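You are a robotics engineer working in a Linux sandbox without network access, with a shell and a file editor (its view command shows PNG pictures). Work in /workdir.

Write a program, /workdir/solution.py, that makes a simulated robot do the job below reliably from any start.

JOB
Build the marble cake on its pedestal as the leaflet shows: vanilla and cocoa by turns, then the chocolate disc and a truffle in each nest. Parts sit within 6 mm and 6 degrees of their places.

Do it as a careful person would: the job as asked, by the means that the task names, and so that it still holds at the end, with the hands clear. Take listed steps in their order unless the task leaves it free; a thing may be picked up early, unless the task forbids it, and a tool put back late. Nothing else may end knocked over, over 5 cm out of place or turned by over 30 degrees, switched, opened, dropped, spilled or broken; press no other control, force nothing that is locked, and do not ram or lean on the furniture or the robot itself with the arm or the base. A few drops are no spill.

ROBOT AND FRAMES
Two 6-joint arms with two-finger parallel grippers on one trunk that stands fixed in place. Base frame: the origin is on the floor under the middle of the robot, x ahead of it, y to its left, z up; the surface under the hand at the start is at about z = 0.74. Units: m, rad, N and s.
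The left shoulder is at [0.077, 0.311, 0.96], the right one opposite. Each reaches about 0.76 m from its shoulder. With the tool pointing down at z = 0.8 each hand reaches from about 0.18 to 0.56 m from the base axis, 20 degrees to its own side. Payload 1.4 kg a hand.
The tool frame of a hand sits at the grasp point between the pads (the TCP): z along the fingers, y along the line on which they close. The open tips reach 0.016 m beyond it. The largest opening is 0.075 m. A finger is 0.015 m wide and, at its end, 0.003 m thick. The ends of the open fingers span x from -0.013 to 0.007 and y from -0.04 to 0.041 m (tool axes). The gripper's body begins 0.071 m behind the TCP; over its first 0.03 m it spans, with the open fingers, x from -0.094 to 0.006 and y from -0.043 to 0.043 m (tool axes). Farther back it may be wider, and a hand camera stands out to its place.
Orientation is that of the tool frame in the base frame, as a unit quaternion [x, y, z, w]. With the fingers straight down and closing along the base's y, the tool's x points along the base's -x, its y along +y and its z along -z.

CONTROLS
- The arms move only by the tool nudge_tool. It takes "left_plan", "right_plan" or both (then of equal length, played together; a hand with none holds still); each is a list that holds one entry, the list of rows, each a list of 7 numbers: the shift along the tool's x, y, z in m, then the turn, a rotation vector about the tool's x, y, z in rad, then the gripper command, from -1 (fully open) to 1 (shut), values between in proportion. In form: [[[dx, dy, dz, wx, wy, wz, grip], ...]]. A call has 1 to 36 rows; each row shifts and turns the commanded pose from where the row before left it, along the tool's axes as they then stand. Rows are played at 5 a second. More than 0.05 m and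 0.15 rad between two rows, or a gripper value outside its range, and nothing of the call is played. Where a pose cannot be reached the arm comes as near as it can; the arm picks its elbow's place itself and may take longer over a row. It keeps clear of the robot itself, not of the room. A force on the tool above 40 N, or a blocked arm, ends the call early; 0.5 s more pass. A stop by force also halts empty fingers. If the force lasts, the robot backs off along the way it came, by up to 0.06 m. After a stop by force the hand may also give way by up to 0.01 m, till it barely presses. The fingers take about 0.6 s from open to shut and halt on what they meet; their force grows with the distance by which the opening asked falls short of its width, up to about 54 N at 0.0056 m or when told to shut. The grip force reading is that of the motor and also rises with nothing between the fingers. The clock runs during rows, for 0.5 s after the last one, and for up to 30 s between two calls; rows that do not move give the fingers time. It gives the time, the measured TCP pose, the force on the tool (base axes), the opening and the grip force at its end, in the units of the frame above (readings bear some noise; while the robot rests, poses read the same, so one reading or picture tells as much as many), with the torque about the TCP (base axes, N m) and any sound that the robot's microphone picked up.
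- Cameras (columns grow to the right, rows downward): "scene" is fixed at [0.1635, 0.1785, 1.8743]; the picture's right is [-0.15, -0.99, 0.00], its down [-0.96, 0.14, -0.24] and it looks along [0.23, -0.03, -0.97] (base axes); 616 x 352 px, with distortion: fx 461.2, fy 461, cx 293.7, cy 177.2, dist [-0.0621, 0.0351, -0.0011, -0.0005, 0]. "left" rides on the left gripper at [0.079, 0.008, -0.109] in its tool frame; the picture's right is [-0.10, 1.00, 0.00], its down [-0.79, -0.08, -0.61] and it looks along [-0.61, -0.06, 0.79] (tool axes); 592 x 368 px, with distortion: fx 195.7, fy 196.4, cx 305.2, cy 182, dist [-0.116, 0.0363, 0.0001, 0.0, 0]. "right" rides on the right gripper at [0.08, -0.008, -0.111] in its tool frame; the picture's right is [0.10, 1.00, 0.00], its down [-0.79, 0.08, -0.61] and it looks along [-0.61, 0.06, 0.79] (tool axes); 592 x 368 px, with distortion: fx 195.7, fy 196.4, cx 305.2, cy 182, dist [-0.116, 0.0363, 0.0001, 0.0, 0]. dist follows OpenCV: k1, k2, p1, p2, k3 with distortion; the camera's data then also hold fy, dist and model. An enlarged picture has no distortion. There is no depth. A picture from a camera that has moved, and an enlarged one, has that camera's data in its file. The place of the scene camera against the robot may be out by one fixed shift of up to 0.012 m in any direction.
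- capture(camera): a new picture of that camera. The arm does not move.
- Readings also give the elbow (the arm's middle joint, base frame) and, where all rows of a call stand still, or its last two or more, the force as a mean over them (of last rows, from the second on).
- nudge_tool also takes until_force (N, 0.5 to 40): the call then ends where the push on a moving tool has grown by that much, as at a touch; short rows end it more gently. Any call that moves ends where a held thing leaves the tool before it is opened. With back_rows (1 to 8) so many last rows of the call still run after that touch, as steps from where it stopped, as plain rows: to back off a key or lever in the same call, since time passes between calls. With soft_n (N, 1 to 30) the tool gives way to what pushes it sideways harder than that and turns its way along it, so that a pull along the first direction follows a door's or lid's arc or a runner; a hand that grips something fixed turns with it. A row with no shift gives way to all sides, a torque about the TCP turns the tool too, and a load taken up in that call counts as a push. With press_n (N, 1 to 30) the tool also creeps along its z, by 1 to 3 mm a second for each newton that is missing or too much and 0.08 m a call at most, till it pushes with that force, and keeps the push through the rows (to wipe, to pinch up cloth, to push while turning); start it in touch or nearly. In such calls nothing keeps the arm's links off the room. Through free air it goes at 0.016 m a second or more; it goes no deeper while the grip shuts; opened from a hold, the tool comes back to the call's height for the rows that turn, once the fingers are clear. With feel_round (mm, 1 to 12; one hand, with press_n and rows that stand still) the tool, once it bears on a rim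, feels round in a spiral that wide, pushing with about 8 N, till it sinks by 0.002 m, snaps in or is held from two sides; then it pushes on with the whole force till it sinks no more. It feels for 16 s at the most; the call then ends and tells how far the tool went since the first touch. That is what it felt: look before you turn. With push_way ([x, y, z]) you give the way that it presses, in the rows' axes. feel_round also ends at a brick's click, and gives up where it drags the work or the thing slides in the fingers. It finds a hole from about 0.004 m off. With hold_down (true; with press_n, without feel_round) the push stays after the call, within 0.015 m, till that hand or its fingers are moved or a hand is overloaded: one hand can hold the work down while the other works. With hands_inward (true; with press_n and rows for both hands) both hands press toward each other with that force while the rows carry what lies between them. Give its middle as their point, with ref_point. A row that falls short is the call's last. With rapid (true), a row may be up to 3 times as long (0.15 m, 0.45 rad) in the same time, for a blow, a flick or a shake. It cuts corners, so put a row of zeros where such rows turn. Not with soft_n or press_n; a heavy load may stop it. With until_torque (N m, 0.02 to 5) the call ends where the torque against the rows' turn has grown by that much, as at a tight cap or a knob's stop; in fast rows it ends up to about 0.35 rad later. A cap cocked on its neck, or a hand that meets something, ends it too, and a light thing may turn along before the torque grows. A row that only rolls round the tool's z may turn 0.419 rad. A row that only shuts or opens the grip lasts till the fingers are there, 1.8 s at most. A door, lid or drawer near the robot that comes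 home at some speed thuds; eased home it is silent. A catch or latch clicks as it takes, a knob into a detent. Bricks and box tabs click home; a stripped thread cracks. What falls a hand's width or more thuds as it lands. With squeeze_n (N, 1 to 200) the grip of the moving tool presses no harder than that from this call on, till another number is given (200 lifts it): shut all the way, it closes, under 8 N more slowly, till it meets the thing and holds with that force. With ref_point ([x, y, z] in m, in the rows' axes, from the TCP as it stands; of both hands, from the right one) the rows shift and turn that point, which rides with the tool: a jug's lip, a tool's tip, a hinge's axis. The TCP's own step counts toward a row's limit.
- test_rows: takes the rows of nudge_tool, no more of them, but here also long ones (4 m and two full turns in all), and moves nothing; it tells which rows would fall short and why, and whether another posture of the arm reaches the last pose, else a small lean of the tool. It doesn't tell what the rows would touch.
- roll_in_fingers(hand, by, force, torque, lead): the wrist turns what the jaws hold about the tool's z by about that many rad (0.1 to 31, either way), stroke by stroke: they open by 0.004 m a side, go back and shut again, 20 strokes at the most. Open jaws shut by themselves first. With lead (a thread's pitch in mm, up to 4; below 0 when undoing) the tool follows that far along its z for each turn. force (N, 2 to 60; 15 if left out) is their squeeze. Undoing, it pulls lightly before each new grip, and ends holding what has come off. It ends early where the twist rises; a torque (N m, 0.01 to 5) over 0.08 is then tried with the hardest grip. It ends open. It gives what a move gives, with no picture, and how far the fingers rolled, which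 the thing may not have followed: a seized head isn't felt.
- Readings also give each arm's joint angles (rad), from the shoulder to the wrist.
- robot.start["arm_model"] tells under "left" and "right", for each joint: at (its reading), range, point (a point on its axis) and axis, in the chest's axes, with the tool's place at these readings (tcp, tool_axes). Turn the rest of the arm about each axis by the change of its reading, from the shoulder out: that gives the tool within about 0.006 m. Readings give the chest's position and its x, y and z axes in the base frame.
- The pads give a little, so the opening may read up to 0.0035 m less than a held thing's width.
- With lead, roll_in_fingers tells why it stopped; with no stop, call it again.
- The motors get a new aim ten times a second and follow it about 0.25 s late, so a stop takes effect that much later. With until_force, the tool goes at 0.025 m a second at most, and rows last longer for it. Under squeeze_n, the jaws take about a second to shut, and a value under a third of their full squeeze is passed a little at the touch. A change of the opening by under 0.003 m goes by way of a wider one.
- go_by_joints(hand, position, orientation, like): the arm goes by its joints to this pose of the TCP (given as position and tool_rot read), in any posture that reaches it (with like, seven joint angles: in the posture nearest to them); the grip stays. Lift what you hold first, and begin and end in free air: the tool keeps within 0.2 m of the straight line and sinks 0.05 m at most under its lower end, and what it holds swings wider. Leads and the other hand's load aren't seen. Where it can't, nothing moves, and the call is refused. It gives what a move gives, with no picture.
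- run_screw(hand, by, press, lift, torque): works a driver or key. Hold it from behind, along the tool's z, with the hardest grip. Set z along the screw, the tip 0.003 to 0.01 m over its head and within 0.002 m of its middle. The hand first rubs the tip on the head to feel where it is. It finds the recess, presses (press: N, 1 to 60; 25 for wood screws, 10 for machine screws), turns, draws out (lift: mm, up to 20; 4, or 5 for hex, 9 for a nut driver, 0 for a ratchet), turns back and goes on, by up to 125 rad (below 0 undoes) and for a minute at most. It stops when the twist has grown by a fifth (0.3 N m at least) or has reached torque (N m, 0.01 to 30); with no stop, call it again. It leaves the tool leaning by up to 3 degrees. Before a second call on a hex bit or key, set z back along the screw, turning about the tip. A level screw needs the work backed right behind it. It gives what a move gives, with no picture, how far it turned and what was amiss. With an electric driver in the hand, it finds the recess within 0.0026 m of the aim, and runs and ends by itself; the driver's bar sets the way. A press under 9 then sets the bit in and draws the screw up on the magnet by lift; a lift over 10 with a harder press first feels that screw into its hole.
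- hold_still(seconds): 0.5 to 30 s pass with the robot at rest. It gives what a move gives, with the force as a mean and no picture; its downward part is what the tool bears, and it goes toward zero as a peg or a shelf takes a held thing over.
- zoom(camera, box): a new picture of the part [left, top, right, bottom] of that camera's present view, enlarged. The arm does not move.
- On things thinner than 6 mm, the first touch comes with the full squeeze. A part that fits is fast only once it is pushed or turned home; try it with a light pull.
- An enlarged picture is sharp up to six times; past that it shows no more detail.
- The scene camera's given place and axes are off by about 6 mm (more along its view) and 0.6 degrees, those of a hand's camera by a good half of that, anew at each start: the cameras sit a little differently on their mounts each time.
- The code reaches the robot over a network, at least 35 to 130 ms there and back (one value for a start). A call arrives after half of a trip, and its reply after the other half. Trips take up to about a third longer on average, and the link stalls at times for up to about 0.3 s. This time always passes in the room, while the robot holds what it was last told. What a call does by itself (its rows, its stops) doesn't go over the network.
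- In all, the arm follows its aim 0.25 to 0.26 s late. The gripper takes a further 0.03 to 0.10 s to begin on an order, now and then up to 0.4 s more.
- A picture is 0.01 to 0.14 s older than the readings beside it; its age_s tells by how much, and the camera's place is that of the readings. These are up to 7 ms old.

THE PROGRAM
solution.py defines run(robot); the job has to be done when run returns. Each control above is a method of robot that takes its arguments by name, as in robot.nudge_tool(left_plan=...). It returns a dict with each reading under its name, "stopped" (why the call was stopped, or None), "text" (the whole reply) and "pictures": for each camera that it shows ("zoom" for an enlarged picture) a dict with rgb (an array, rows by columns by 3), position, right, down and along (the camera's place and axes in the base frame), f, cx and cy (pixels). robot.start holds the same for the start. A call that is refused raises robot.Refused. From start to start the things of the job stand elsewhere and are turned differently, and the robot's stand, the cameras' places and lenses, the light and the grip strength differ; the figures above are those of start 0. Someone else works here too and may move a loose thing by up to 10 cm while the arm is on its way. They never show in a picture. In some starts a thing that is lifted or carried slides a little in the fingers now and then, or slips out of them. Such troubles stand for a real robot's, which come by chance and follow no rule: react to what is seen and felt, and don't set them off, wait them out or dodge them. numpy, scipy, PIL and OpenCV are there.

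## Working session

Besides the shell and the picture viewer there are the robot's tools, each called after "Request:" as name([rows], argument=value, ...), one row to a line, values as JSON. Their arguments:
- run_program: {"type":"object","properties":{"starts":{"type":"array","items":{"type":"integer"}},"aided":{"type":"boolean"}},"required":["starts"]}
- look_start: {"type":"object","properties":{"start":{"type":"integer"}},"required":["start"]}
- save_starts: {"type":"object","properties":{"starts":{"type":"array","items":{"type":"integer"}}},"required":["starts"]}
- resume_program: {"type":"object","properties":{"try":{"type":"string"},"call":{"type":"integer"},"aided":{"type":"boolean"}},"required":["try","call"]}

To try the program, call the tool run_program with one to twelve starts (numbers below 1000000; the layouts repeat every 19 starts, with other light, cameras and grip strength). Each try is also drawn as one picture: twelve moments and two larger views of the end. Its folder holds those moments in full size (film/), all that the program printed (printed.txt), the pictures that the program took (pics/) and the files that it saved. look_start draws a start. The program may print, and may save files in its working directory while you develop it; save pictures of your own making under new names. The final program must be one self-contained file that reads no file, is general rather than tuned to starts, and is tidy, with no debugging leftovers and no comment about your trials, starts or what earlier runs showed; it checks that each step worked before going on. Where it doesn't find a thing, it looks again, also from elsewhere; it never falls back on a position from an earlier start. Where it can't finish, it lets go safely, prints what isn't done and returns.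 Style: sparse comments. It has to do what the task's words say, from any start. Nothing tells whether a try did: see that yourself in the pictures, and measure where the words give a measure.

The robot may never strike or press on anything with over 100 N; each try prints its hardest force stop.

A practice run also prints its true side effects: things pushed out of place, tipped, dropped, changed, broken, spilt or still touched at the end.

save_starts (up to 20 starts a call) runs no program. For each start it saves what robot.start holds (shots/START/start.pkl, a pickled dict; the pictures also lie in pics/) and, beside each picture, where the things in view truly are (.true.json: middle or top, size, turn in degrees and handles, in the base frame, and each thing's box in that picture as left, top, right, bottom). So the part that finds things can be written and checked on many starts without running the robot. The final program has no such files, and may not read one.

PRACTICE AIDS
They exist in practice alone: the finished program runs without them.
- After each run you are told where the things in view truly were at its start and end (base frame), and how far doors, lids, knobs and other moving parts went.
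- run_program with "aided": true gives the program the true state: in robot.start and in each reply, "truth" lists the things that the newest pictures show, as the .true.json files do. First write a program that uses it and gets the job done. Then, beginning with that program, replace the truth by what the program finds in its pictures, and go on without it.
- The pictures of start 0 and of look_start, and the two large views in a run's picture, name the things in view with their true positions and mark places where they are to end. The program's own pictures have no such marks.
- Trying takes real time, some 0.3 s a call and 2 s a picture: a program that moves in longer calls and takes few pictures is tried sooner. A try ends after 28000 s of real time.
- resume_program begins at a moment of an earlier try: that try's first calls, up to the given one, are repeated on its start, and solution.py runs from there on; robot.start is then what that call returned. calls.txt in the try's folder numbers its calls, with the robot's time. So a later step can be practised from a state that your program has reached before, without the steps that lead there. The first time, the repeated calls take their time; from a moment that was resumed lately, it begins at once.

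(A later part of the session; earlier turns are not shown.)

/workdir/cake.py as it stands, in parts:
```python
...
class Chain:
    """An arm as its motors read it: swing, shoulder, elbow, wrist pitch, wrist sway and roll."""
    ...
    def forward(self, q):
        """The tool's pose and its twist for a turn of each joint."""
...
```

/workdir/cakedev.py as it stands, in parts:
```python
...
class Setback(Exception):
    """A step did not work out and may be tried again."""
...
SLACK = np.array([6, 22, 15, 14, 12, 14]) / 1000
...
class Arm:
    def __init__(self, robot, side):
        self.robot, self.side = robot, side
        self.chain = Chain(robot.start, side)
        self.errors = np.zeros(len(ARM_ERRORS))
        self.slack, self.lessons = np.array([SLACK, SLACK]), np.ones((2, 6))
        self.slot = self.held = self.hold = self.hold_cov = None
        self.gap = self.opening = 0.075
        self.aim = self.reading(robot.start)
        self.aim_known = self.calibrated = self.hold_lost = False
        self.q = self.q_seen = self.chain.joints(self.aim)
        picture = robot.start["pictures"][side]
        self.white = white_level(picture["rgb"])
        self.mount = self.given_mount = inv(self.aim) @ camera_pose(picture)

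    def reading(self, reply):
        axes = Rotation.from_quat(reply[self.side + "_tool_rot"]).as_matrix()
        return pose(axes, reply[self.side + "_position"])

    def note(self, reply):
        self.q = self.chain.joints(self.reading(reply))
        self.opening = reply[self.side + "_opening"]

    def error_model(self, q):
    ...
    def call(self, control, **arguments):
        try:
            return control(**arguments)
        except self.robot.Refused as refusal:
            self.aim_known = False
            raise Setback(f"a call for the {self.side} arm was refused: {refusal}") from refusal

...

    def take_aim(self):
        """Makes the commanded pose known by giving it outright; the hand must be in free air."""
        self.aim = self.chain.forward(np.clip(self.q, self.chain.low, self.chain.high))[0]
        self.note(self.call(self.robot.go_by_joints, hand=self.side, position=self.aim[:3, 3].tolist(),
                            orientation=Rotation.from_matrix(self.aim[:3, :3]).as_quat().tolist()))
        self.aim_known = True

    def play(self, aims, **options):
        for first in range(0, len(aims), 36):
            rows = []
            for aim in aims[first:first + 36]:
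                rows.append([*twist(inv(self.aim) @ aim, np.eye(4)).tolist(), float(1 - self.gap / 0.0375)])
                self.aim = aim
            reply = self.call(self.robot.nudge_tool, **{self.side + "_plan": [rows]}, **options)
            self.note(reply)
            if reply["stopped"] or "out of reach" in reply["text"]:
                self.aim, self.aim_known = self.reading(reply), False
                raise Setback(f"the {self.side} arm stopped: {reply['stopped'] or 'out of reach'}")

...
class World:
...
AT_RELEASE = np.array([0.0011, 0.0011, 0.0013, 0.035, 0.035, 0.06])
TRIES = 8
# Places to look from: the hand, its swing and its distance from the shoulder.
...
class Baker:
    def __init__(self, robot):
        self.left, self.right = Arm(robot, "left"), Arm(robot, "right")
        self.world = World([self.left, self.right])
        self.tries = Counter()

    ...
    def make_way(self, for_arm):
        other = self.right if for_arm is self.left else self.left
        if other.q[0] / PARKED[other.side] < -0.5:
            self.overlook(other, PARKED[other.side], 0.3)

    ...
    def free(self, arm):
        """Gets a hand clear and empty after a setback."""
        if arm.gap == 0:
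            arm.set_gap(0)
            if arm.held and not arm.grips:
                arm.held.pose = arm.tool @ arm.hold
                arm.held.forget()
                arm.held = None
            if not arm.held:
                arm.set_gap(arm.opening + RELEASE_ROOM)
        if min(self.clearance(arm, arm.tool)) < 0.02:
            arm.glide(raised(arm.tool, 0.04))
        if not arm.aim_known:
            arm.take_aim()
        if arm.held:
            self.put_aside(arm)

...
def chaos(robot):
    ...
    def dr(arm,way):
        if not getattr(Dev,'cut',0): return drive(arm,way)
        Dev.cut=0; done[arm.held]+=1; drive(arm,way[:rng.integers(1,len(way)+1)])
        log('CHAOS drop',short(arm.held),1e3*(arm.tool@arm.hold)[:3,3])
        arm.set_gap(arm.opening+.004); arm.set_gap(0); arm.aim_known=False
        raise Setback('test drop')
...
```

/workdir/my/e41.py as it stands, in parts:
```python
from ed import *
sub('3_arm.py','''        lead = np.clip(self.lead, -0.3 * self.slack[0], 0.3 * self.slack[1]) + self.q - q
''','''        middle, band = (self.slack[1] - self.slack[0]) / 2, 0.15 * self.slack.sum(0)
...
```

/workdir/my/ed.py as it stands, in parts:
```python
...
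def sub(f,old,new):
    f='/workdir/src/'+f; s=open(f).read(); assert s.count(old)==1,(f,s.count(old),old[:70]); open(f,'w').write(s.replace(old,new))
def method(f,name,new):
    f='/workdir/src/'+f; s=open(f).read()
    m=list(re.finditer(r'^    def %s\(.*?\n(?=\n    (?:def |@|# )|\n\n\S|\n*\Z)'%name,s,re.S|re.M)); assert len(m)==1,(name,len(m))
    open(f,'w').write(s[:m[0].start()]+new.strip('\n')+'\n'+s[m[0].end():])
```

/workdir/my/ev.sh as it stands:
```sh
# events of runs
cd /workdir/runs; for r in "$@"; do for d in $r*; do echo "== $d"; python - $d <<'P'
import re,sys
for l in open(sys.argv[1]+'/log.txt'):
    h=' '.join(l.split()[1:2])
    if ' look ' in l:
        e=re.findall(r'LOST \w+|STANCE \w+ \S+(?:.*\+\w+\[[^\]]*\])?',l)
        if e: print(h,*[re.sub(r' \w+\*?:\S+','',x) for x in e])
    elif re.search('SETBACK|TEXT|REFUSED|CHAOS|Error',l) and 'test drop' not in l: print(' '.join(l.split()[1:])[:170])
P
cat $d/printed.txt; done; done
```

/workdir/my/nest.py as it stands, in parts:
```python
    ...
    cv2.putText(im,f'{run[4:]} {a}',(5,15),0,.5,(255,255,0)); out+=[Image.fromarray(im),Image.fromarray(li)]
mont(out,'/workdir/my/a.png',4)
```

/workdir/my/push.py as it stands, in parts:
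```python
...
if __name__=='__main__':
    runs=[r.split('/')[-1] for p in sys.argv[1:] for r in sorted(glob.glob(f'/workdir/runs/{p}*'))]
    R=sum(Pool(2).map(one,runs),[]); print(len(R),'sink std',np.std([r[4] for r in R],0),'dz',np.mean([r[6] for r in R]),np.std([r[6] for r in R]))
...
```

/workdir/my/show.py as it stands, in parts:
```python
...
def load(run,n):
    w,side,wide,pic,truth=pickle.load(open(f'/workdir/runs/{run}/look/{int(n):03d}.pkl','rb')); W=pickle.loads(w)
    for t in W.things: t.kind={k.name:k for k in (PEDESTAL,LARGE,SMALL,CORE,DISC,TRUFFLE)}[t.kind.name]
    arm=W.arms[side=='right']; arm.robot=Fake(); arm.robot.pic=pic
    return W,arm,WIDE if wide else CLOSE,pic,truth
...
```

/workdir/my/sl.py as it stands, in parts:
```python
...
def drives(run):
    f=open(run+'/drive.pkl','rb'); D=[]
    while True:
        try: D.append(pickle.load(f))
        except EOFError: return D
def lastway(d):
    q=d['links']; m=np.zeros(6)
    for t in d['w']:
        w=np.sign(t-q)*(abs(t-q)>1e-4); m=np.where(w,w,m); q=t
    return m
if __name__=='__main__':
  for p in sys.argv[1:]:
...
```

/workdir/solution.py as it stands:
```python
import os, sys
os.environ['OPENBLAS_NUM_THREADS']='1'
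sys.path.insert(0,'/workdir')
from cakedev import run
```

```bash
cd /workdir && cp cake.py solution.py; sh my/ev.sh 014; grep -n "SETBACK the fingers did not" runs/014_start111/log.txt | cut -c1-30
```

```text
== 014_start103
#52 TEXT stopped in row 13 (left hand): the held thing left the tool; the commanded pose is now the measured one ['stopped in row 13 (left hand): the held thing left the 
#52 SETBACK the left arm stopped: stopped in row 13 (left hand): the held thing left the tool; the commanded pose is now the measured one
#57 STANCE sc7 -1.00>0.13 +sc7[300.3  24.4 749.3]
#319 SETBACK the disc (chocolate) has slipped from the fingers
#320 TEXT stopped in row 1 (left hand): the held thing left the tool; the commanded pose is now the measured one ['stopped in row 1 (left hand): the held thing left the t
#320 SETBACK the left arm stopped: stopped in row 1 (left hand): the held thing left the tool; the commanded pose is now the measured one
#325 STANCE D1 -1.00>0.00 +D1[425.5 374.1 742.8]
#384 SETBACK the fingers did not get round the truffle (pink)
== 014_start108
#105 TEXT stopped in row 9 (left hand): the held thing left the tool; the commanded pose is now the measured one ['stopped in row 9 (left hand): the held thing left the t
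#105 SETBACK the left arm stopped: stopped in row 9 (left hand): the held thing left the tool; the commanded pose is now the measured one
#110 STANCE Lc3 -1.00>0.00 +Lc3[336.7 446.4 743.6]
#204 TEXT stopped in row 5 (left hand): the held thing left the tool; the commanded pose is now the measured one ['stopped in row 5 (left hand): the held thing left the t
#204 SETBACK the left arm stopped: stopped in row 5 (left hand): the held thing left the tool; the commanded pose is now the measured one
#209 STANCE sc7 -1.00>0.00 +sc7[416.1 267.6 835.6]
#217 SETBACK the core (vanilla) is not where it was
#240 SETBACK the core (vanilla) did not come to rest over its place
#367 SETBACK the truffle (pink) did not come to rest over its place
== 014_start111
#207 TEXT stopped in row 11 (left hand): the held thing left the tool; the commanded pose is now the measured one ['stopped in row 11 (left hand): the held thing left the
#207 SETBACK the left arm stopped: stopped in row 11 (left hand): the held thing left the tool; the commanded pose is now the measured one
#212 STANCE Lv2 -1.00>0.10 +Lv2[485.7 475.6 749.7]
#313 TEXT stopped in row 5 (left hand): the held thing left the tool; the commanded pose is now the measured one ['stopped in row 5 (left hand): the held thing left the t
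#313 SETBACK the left arm stopped: stopped in row 5 (left hand): the held thing left the tool; the commanded pose is now the measured one
#318 STANCE D1 -1.00>0.00 +D1[475.9 395.3 743.2]
#381 SETBACK the truffle (pink) did not come to rest over its place
#393 SETBACK the truffle (pink) did not come to rest over its place
#455 SETBACK the fingers did not get round the truffle (pink)
#466 SETBACK the hand did not get over the truffle (pink)
#497 SETBACK the truffle (pink) did not come to rest over its place
#509 SETBACK the truffle (pink) did not come to rest over its place
#521 SETBACK the truffle (pink) did not come to rest over its place
#533 SETBACK the truffle (pink) did not come to rest over its place
#567 SETBACK the truffle (pink) is not where it was
#588 SETBACK the fingers did not get round the truffle (pink)
Stopped, as the fingers did not get round the truffle (pink). Not in place: truffle (pink), truffle (pink), truffle (pink).
583: 632.5 #455   SETBACK the 
759: 799.5 #588   SETBACK the 
```

```bash
cd /workdir && cat > my/dr.py <<'E'
import sys; sys.path[:0]=['/workdir/my']
from sl import *
run,a,b=sys.argv[1],int(sys.argv[2]),int(sys.argv[3])
f=lambda v:' '.join('%3.0f'%(1e3*x) for x in v)
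for d in drives('/workdir/runs/'+run):
    if a<=d['n']<=b: print(d['n'],d['side'][0],len(d['w']),'q2 %.2f'%d['q1'][2],'want',f(d['w'][-1]-d['links']),'| dq',f(d['q1']-d['q']),'| lead',f(d['lead1']),'| sl',f(-d['slack'][0,1:4]),'/',f(d['slack'][1,1:4]))
E
python my/dr.py 014_start111 360 395; python my/dr.py 014_start111 440 466
```

```text
361 r 4 q2 0.63 want   9   6  39 -20 -18   0 | dq   2  48  -5 -16  -6   0 | lead  19 -31  59 -14 -28  -3 | sl -43 -17 -10 /   8  15  30
362 r 3 q2 0.60 want   0 -34  30   7  10  17 | dq  -5   2 -30  36  19  16 | lead  13 -79  78   3   3  18 | sl -43 -17 -11 /   5  18  30
363 r 2 q2 0.65 want  11 -56  99 -58 -26   0 | dq   5  -4  56 -50 -17  -2 | lead  20 -97  63 -21 -29   8 | sl -46 -17 -11 /   5  21  27
364 r 3 q2 0.63 want   0 -41  22   7   7   0 | dq  -6   2 -28  47  22   2 | lead  15 -91  74 -11  -4   4 | sl -49 -17 -13 /   5  24  27
366 r 3 q2 0.70 want   9 -38 122 -133 -32   0 | dq   6  -3  71 -105 -25  -0 | lead  18 -87  77 -41 -28   6 | sl -52 -17 -13 /   5  27  24
367 r 1 q2 0.71 want   0 -31  51 -32   0   0 | dq  -5  -3   8 -25   2   1 | lead  14 -83  73 -24 -14   5 | sl -55 -17 -16 /   5  30  24
368 r 2 q2 0.70 want   0 -19  25   7  14   7 | dq  -1   2 -13  34  17  -0 | lead  10 -76  71  -1   6  24 | sl -55 -17 -18 /   5  33  24
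370 r 3 q2 0.60 want  -1 -35 -33  68   0   1 | dq -18  -3 -99  85   1   1 | lead  10 -87  49   4  -5  16 | sl -55 -17 -18 /   5  36  21
372 r 10 q2 1.51 want 307 -474 908 -369 142 480 | dq 297 -457 910 -392 148 476 | lead  25 -72  35   4   2  21 | sl -55 -14 -18 /   5  36  18
374 r 3 q2 1.51 want  13  18  15 -28 -11   0 | dq   1  35  -1 -18  -3   4 | lead  28  -9  51 -26 -32   4 | sl -55 -14 -15 /   5  36  18
376 r 1 q2 1.51 want   0   0   0   0  21  18 | dq  -7   1  -3  -4  19  25 | lead  17 -19  21  -0  10  12 | sl -55 -14 -17 /   2  36  18
378 r 1 q2 1.52 want  21 -21  20  -7 -31   0 | dq   8  -9  12 -18 -15   3 | lead  28 -67  44  -7 -44   4 | sl -55 -14 -17 /   2  36  18
380 r 1 q2 1.52 want  13 -14  11   7 -22   0 | dq   1  -5   7  -2  -7   3 | lead  28 -64  42  29 -41   4 | sl -55 -14 -15 /   2  38  18
383 r 5 q2 1.46 want  -1 -85 -40 126   0   1 | dq -17 -70 -59 107   1   6 | lead  10 -70   4  37 -18  13 | sl -55 -14 -15 /   2  38  19
384 r 2 q2 1.51 want  31  19  57 -54 -23 -24 | dq  19  49  46 -66 -23 -25 | lead  27 -24  49  -5 -29 -14 | sl -55 -11 -15 /   2  38  22
386 r 2 q2 1.51 want  15   6  28 -40  -7   0 | dq   0  29   2 -18  -3   2 | lead  30 -19  63 -36 -33  -4 | sl -55 -11 -13 /   0  38  22
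388 r 2 q2 1.53 want  13 -27  32 -29   0   0 | dq  -0 -16  23 -27   1   2 | lead  28 -66  47 -18 -18  -4 | sl -55 -11 -16 /   0  38  22
390 r 2 q2 1.53 want  16 -15  15  -7  -8   0 | dq   1  -3   6 -24 -10   1 | lead  30 -66  46   0 -28  -2 | sl -55 -11 -16 /   0  38  22
392 r 2 q2 1.54 want  15 -12  10  15   0   0 | dq  -1  -1   3  -1   4   3 | lead  31 -67  45  39 -21  -5 | sl -55 -11 -13 /   0  38  22
395 r 5 q2 1.48 want  -1 -86 -40 126   0   1 | dq -21 -67 -57 111  -1   9 | lead  14 -74   6  38 -16  11 | sl -55 -11 -13 /   0  38  23
440 l 6 q2 1.30 want 428  29 -49 195  44 380 | dq 431  40 -59 202  44 380 | lead   0  13 -12  12  19  16 | sl -28 -22 -14 /  21   9  19
441 r 15 q2 0.78 want 669 592 -514 -483   6  10 | dq 673 619 -555 -480  18   7 | lead  13 -24  32 -19  -3  20 | sl -55 -10 -13 /   0  38  34
443 r 4 q2 0.80 want   0   6  50 -34  -9   0 | dq  -3  37  15 -31 -13   1 | lead  12 -27  72 -18 -26   6 | sl -55  -7 -14 /   0  38  34
444 r 2 q2 0.80 want   0 -25  23   7  10   0 | dq  -1  -3   2  27  15  -2 | lead  11 -77  59  17   3   8 | sl -55  -7 -15 /   0  38  34
445 r 2 q2 0.82 want   0 -36  50 -43   0   0 | dq  -1   0  21 -38   2   3 | lead  10 -91  66 -23 -10   4 | sl -55  -7 -15 /   0  38  31
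446 r 3 q2 0.82 want   0 -28  13   7   0   0 | dq  -1   0  -0  21   1  -0 | lead  10 -83  51  20 -11   4 | sl -55  -7 -17 /   0  38  31
448 r 2 q2 0.84 want   0  -6  52 -81  -8   8 | dq  -0   1  19 -80  -8   2 | lead  10 -62  70 -20 -27  23 | sl -55  -7 -17 /   0  38  29
449 r 3 q2 0.86 want   0  -6  39 -13   0   7 | dq  -0   0  21 -24   2   4 | lead  10 -61  55  -6 -19  20 | sl -55  -7 -17 /   0  38  29
450 r 2 q2 0.85 want   0   0   0  32   0   0 | dq  -0   1 -11  41   2   1 | lead  10 -36  33  22 -19   7 | sl -55  -7 -15 /   0  38  29
451 r 1 q2 0.85 want   0  -6  27 -26   0   7 | dq   1   0   0 -24  -4   3 | lead   9 -61  64 -19 -13  23 | sl -55  -7 -15 /   0  38  28
452 r 2 q2 0.86 want   0  -8  30  -7   0   0 | dq  -1  -0  13 -17   3   0 | lead  10 -62  55  -6 -17   8 | sl -55  -7 -16 /   0  38  28
453 r 2 q2 0.84 want   0   0   0  28   0   0 | dq  -0   1 -19  43   0   1 | lead  10 -37  41  14 -17   7 | sl -55  -7 -14 /   0  38  28
454 r 2 q2 0.84 want   0  -6  31 -26   0   0 | dq  -0  -2   2 -21  -1  -1 | lead  10 -59  67 -21 -16   8 | sl -55  -7 -14 /   0  38  25
455 r 2 q2 0.84 want   0  -6  34 -12   0  -7 | dq  -0   1   0  -8   0 -12 | lead  10 -62  71 -19 -16  -9 | sl -55  -7 -15 /   0  38  25
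456 r 5 q2 0.75 want  -1 -56 -57 113   0   1 | dq -16 -18 -98 125  -1   3 | lead  10 -93  34  15 -15  19 | sl -55  -7 -16 /   0  38  25
457 r 1 q2 0.82 want  19 -49  85 -21  -9   5 | dq   7 -17  78 -38  -7   6 | lead  27 -87  44  -1 -30  18 | sl -55  -4 -16 /   0  38  23
459 r 1 q2 0.83 want  14 -31   3  19  -1  -2 | dq   5  -2   0  22  -6  -5 | lead  25 -84  40  21 -23 -11 | sl -55  -4 -13 /   0  38  23
461 r 1 q2 0.83 want  12 -31   4  -6   3  -0 | dq   0  -4   5 -13  10  -5 | lead  26 -82  36  -8   0  -7 | sl -55  -4 -13 /   0  38  23
463 r 1 q2 0.82 want  12 -28   0   7  -3   6 | dq   1   0  -2   8  -5  11 | lead  26 -83  40  23 -28  16 | sl -55  -4 -12 /   0  37  23
465 r 1 q2 0.83 want  12 -30   6  -7  -3  -1 | dq   1  -2   2 -13  -4  -2 | lead  25 -83  42  -8 -26 -12 | sl -55  -4 -12 /   0  38  23
```

```bash
cd /workdir && cat > my/off.py <<'E'
import sys; sys.path[:0]=['/workdir','/workdir/my']
from sl import *
from cake import *
st=pickle.load(open(sorted(glob.glob('/workdir/shots/*/start.pkl'))[0],'rb'))
CH={s:Chain(st,s) for s in ('left','right')}
S0=np.array([[3,28,18,14,11,13],[3,21,13,14,11,13]])/1e3
def offs(run,side):
    R=[]
    for d in drives('/workdir/runs/'+run):
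        if d['side']!=side: continue
        m=lastway(d); e=np.where(m!=0,d['lead1']-m*S0[(m>0)*1,np.arange(6)],np.nan)
        if np.isfinite(e).all() and len(d['w'])>3: R.append((d['n'],*(1e3*CH[side].forward(d['q1'])[1]@e),d['q1'][2]))
    return np.array(R)
if __name__=='__main__':
    runs=[(r.split('/')[-1],s) for p in sys.argv[1:] for r in sorted(glob.glob(f'/workdir/runs/{p}*')) for s in CH]
    im=np.full((-(-len(runs)//4)*170,1600,3),255,np.uint8)
    for i,(r,s) in enumerate(runs):
        R=offs(r,s); x0,y0=i%4*400,i//4*170+85
        for k in (-10,0,10): cv2.line(im,(x0,y0+5*k),(x0+390,y0+5*k),(200,200,200))
        cv2.putText(im,r+s,(x0,y0-70),0,.45,(0,0,0))
        for c,col in enumerate([(0,0,255),(0,160,0),(255,0,0)]):
            P=np.c_[x0+R[:,0]*.65,y0-5*R[:,1+c]].astype(np.int32); cv2.polylines(im,[P],False,col)
            for p in P: cv2.circle(im,tuple(p),2,col,-1)
    cv2.imwrite('/workdir/my/a.png',im)
E
python my/off.py 014 012_start70 012_start73 012_start64 012_start67 012_start57
```

```text
(no output)
```

View /workdir/my/a.png

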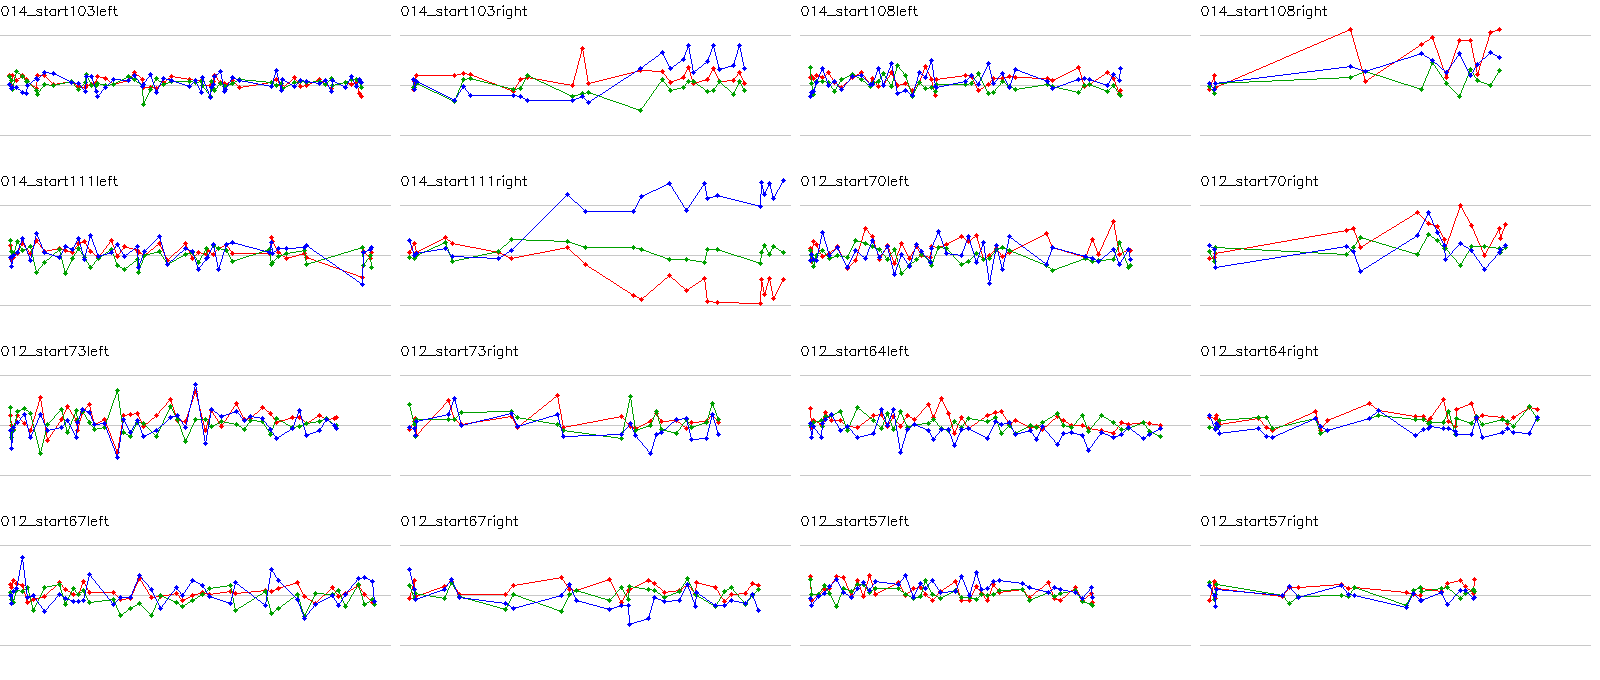

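```bash
cd /workdir && cat > my/e43.py <<'E'
from ed import *
sub('3_arm.py','''        self.slack, self.lessons = np.array([SLACK, SLACK]), np.ones((2, 6))
        self.slot = self.held = self.hold = self.hold_cov = None
        self.gap = self.opening = 0.075
        self.aim = self.reading(robot.start)
        self.aim_known = self.calibrated = self.hold_lost = False
''','''        self.slack, self.lessons = np.array([SLACK, SLACK]), np.ones((2, 6))
        self.other = self.slot = self.held = self.hold = self.hold_cov = None
        self.gap = self.opening = 0.075
        self.aim, self.angles = self.reading(robot.start), robot.start[side + "_joint angles"]
        self.calibrated = self.hold_lost = False
''')
sub('3_arm.py','''        self.opening = reply[self.side + "_opening"]
''','''        self.opening, self.angles = reply[self.side + "_opening"], reply[self.side + "_joint angles"]
''')
sub('3_arm.py','''            self.aim_known = False
            raise Setback(f"a call''','''            raise Setback(f"a call''')
method('3_arm.py','take_aim','''
    def take_aim(self):
        """Makes sure of the commanded pose by giving it outright; the hand must be in free air."""
        aim = self.chain.forward(np.clip(self.q, self.chain.low, self.chain.high))[0]
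        with suppress(self.robot.Refused):
            self.note(self.robot.go_by_joints(hand=self.side, position=aim[:3, 3].tolist(), like=list(self.angles),
                                              orientation=Rotation.from_matrix(aim[:3, :3]).as_quat().tolist()))
            self.aim, self.slack[:], self.lessons[:] = aim, SLACK, 1
''')
sub('3_arm.py','''                self.aim, self.aim_known = self.reading(reply), False
''','''                for arm in (self, self.other):  # a stop resets both commanded poses
                    arm.note(reply)
                    arm.aim = arm.reading(reply)
''')
sub('5_job.py','''        if not arm.aim_known:
            arm.take_aim()
''','''        arm.take_aim()
''')
sub('5_job.py','''        self.world = World([self.left, self.right])
''','''        self.left.other, self.right.other = self.right, self.left
        self.world = World([self.left, self.right])
''')
sub('5_job.py','''        other = self.right if for_arm is self.left else self.left
''','''        other = for_arm.other
''')
sub('5_job.py','TRIES = 8','TRIES = 10')
sub('dev.py','; arm.aim_known=False','')
E
cd my && python e43.py && cd .. && sh mk.sh && grep -n aim_known cakedev.py; python - <<'E'
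import pickle,glob
st=pickle.load(open(sorted(glob.glob('/workdir/shots/*/start.pkl'))[0],'rb')); print({k:type(v).__name__ for k,v in st.items()}, st['left_joint angles'])
E
grep -h "go_by" -B1 runs/014_start111/calls.txt; grep -h REFUSED runs/0*/log.txt | cut -c1-250 | head; sh my/lg.sh 014_start108 204 218 230
```

```text
{'stopped': 'NoneType', 'text': 'str', 'time': 'float', 'left_position': 'list', 'left_tool_rot': 'list', 'left_force': 'list', 'left_ft_torque': 'list', 'left_opening': 'float', 'left_grip_force': 'float', 'left_joint angles': 'list', 'left_elbow': 'list', 'right_position': 'list', 'right_tool_rot': 'list', 'right_force': 'list', 'right_ft_torque': 'list', 'right_opening': 'float', 'right_grip_force': 'float', 'right_joint angles': 'list', 'right_elbow': 'list', 'chest position': 'list', 'chest axes': 'list', 'pictures': 'dict', 'arm_model': 'dict'} [-0.56, 0.105, 0.0, 1.758, 1.286, 1.574, -0.548]
1 0.8 s go_by_joints
--
7 5.4 s zoom
8 6.2 s go_by_joints
--
209 290.9 s nudge_tool
210 291.8 s go_by_joints
--
315 439.4 s nudge_tool
316 440.3 s go_by_joints
 263.4 #204 TEXT stopped in row 5 (left hand): the held thing left the tool; the commanded pose is now the measured one ['stopped in row 5 (left hand): the held thing left the tool; the commanded pose is now the measured one']
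 263.4 #204 SETBACK the left arm stopped: stopped in row 5 (left hand): the held thing left the tool; the commanded pose is now the measured one
 263.4 #204 STEP 7 2
 264.5 #205 gap 0 0.0006 0.1
 265.7 #206 gap 0.0096 0.0105 0.1
 268.2 #208 travel l [384.2 204.6 940. ] err [1.9 1.5 0.6 -3.9 -0.5 5.6] q [-0.27, 0.48, 1.15, -1.59, -0.01, -0.03] open 0.0105
 268.2 #209 look l W 1.0s [1.1 0.5 0.3 0.2 -3.7 1.4] P0:.95/.94/75 D1:1.00/.99/135 Lv2:.65/.63/158 Lv2*:.65/.65/159 Lc3:.72/.72/29 Lc3*:.69/.69/29 Lv4:.88/.88/34 sv6:.00/.00/73 sv6*:.00/.00/73 cc9:.53/.52/40 cc9*:.60/.60/40 t11:1.
 268.2 #209 grasp l cv10 inf 0 0.3s
 268.2 #209 grasp r cv10 0.0 0.1 0.2s
 268.2 #209 PICK right cv10 [446.1 -276.7 742.8] 0
 272.3 #210 travel l [353.9 359.5 940. ] err [-0.9 0.9 2.2 5.1 -10.4 1.1] q [0.21, 0.35, 1.33, -1.62, 0.01, -0.02] open 0.0105
 272.3 #210 grasp r cv10 0.0 0.1 0.2s
 275.1 #211 travel r [442.5 -276.9 809.2] err [-8.5 1. -6.1 6.4 35.2 -4.5] q [0.06, 0.67, 1.4, -2.16, 0.03, -0.03] open 0.057
 275.1 #212 look r W 0.0s [0.1 -1.5 1.1 0.9 -2.9 0.9] cv10:.98/.97/82 t14:1.00/1.00/52 t15:1.00/1.00/62
 275.1 #212 grasp r cv10 0.08 0.1 0.3s
 277.2 #213 adj [-9.8 0.2 13.4 6. 30.6 -2.6] -> [-6.8 -0.5 -5.3 5. 20.3 23.5] want [0. 31. 4. -66. 0. 14.]
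 278.6 #214 adj [-6.8 -0.5 -5.3 5. 20.3 23.5] -> [-2.2 0. -5. 7.3 2.8 24. ] want [0. -10. -8. -7. 0. -8.]
 279.9 #215 adj [-2.2 0. -5. 7.3 2.8 24. ] -> [-5.6 -0.9 -4.4 0.2 19.1 3.9] want [0. -6. -14. 16. -7. -25.]
 281.3 #216 adj [-5.6 -0.9 -4.4 0.2 19.1 3.9] -> [-4.8 -0.3 -3.8 -1.1 15. -1.6] want [0. -9. -5. -7. 0. -12.]
 281.3 #217 look r C 0.0s [-0.3 -0.2 -0.1 0.3 0. 0.4] cv10:1.00/1.00/82 t15:1.00/1.00/24
 281.3 #217 SETBACK the core (vanilla) is not where it was
 281.3 #217 STEP 8 1
 283.3 #218 glide [-3.3 -0.5 -3.9 0.9 13.6 -1.7] open 0.057
 283.3 #218 grasp l cv10 inf 0 0.3s
 283.3 #218 grasp r cv10 0.0 0.1 0.3s
 283.3 #218 PICK right cv10 [447.9 -277.9 740.8] 0
 283.3 #218 grasp r cv10 0.0 0.1 0.3s
```

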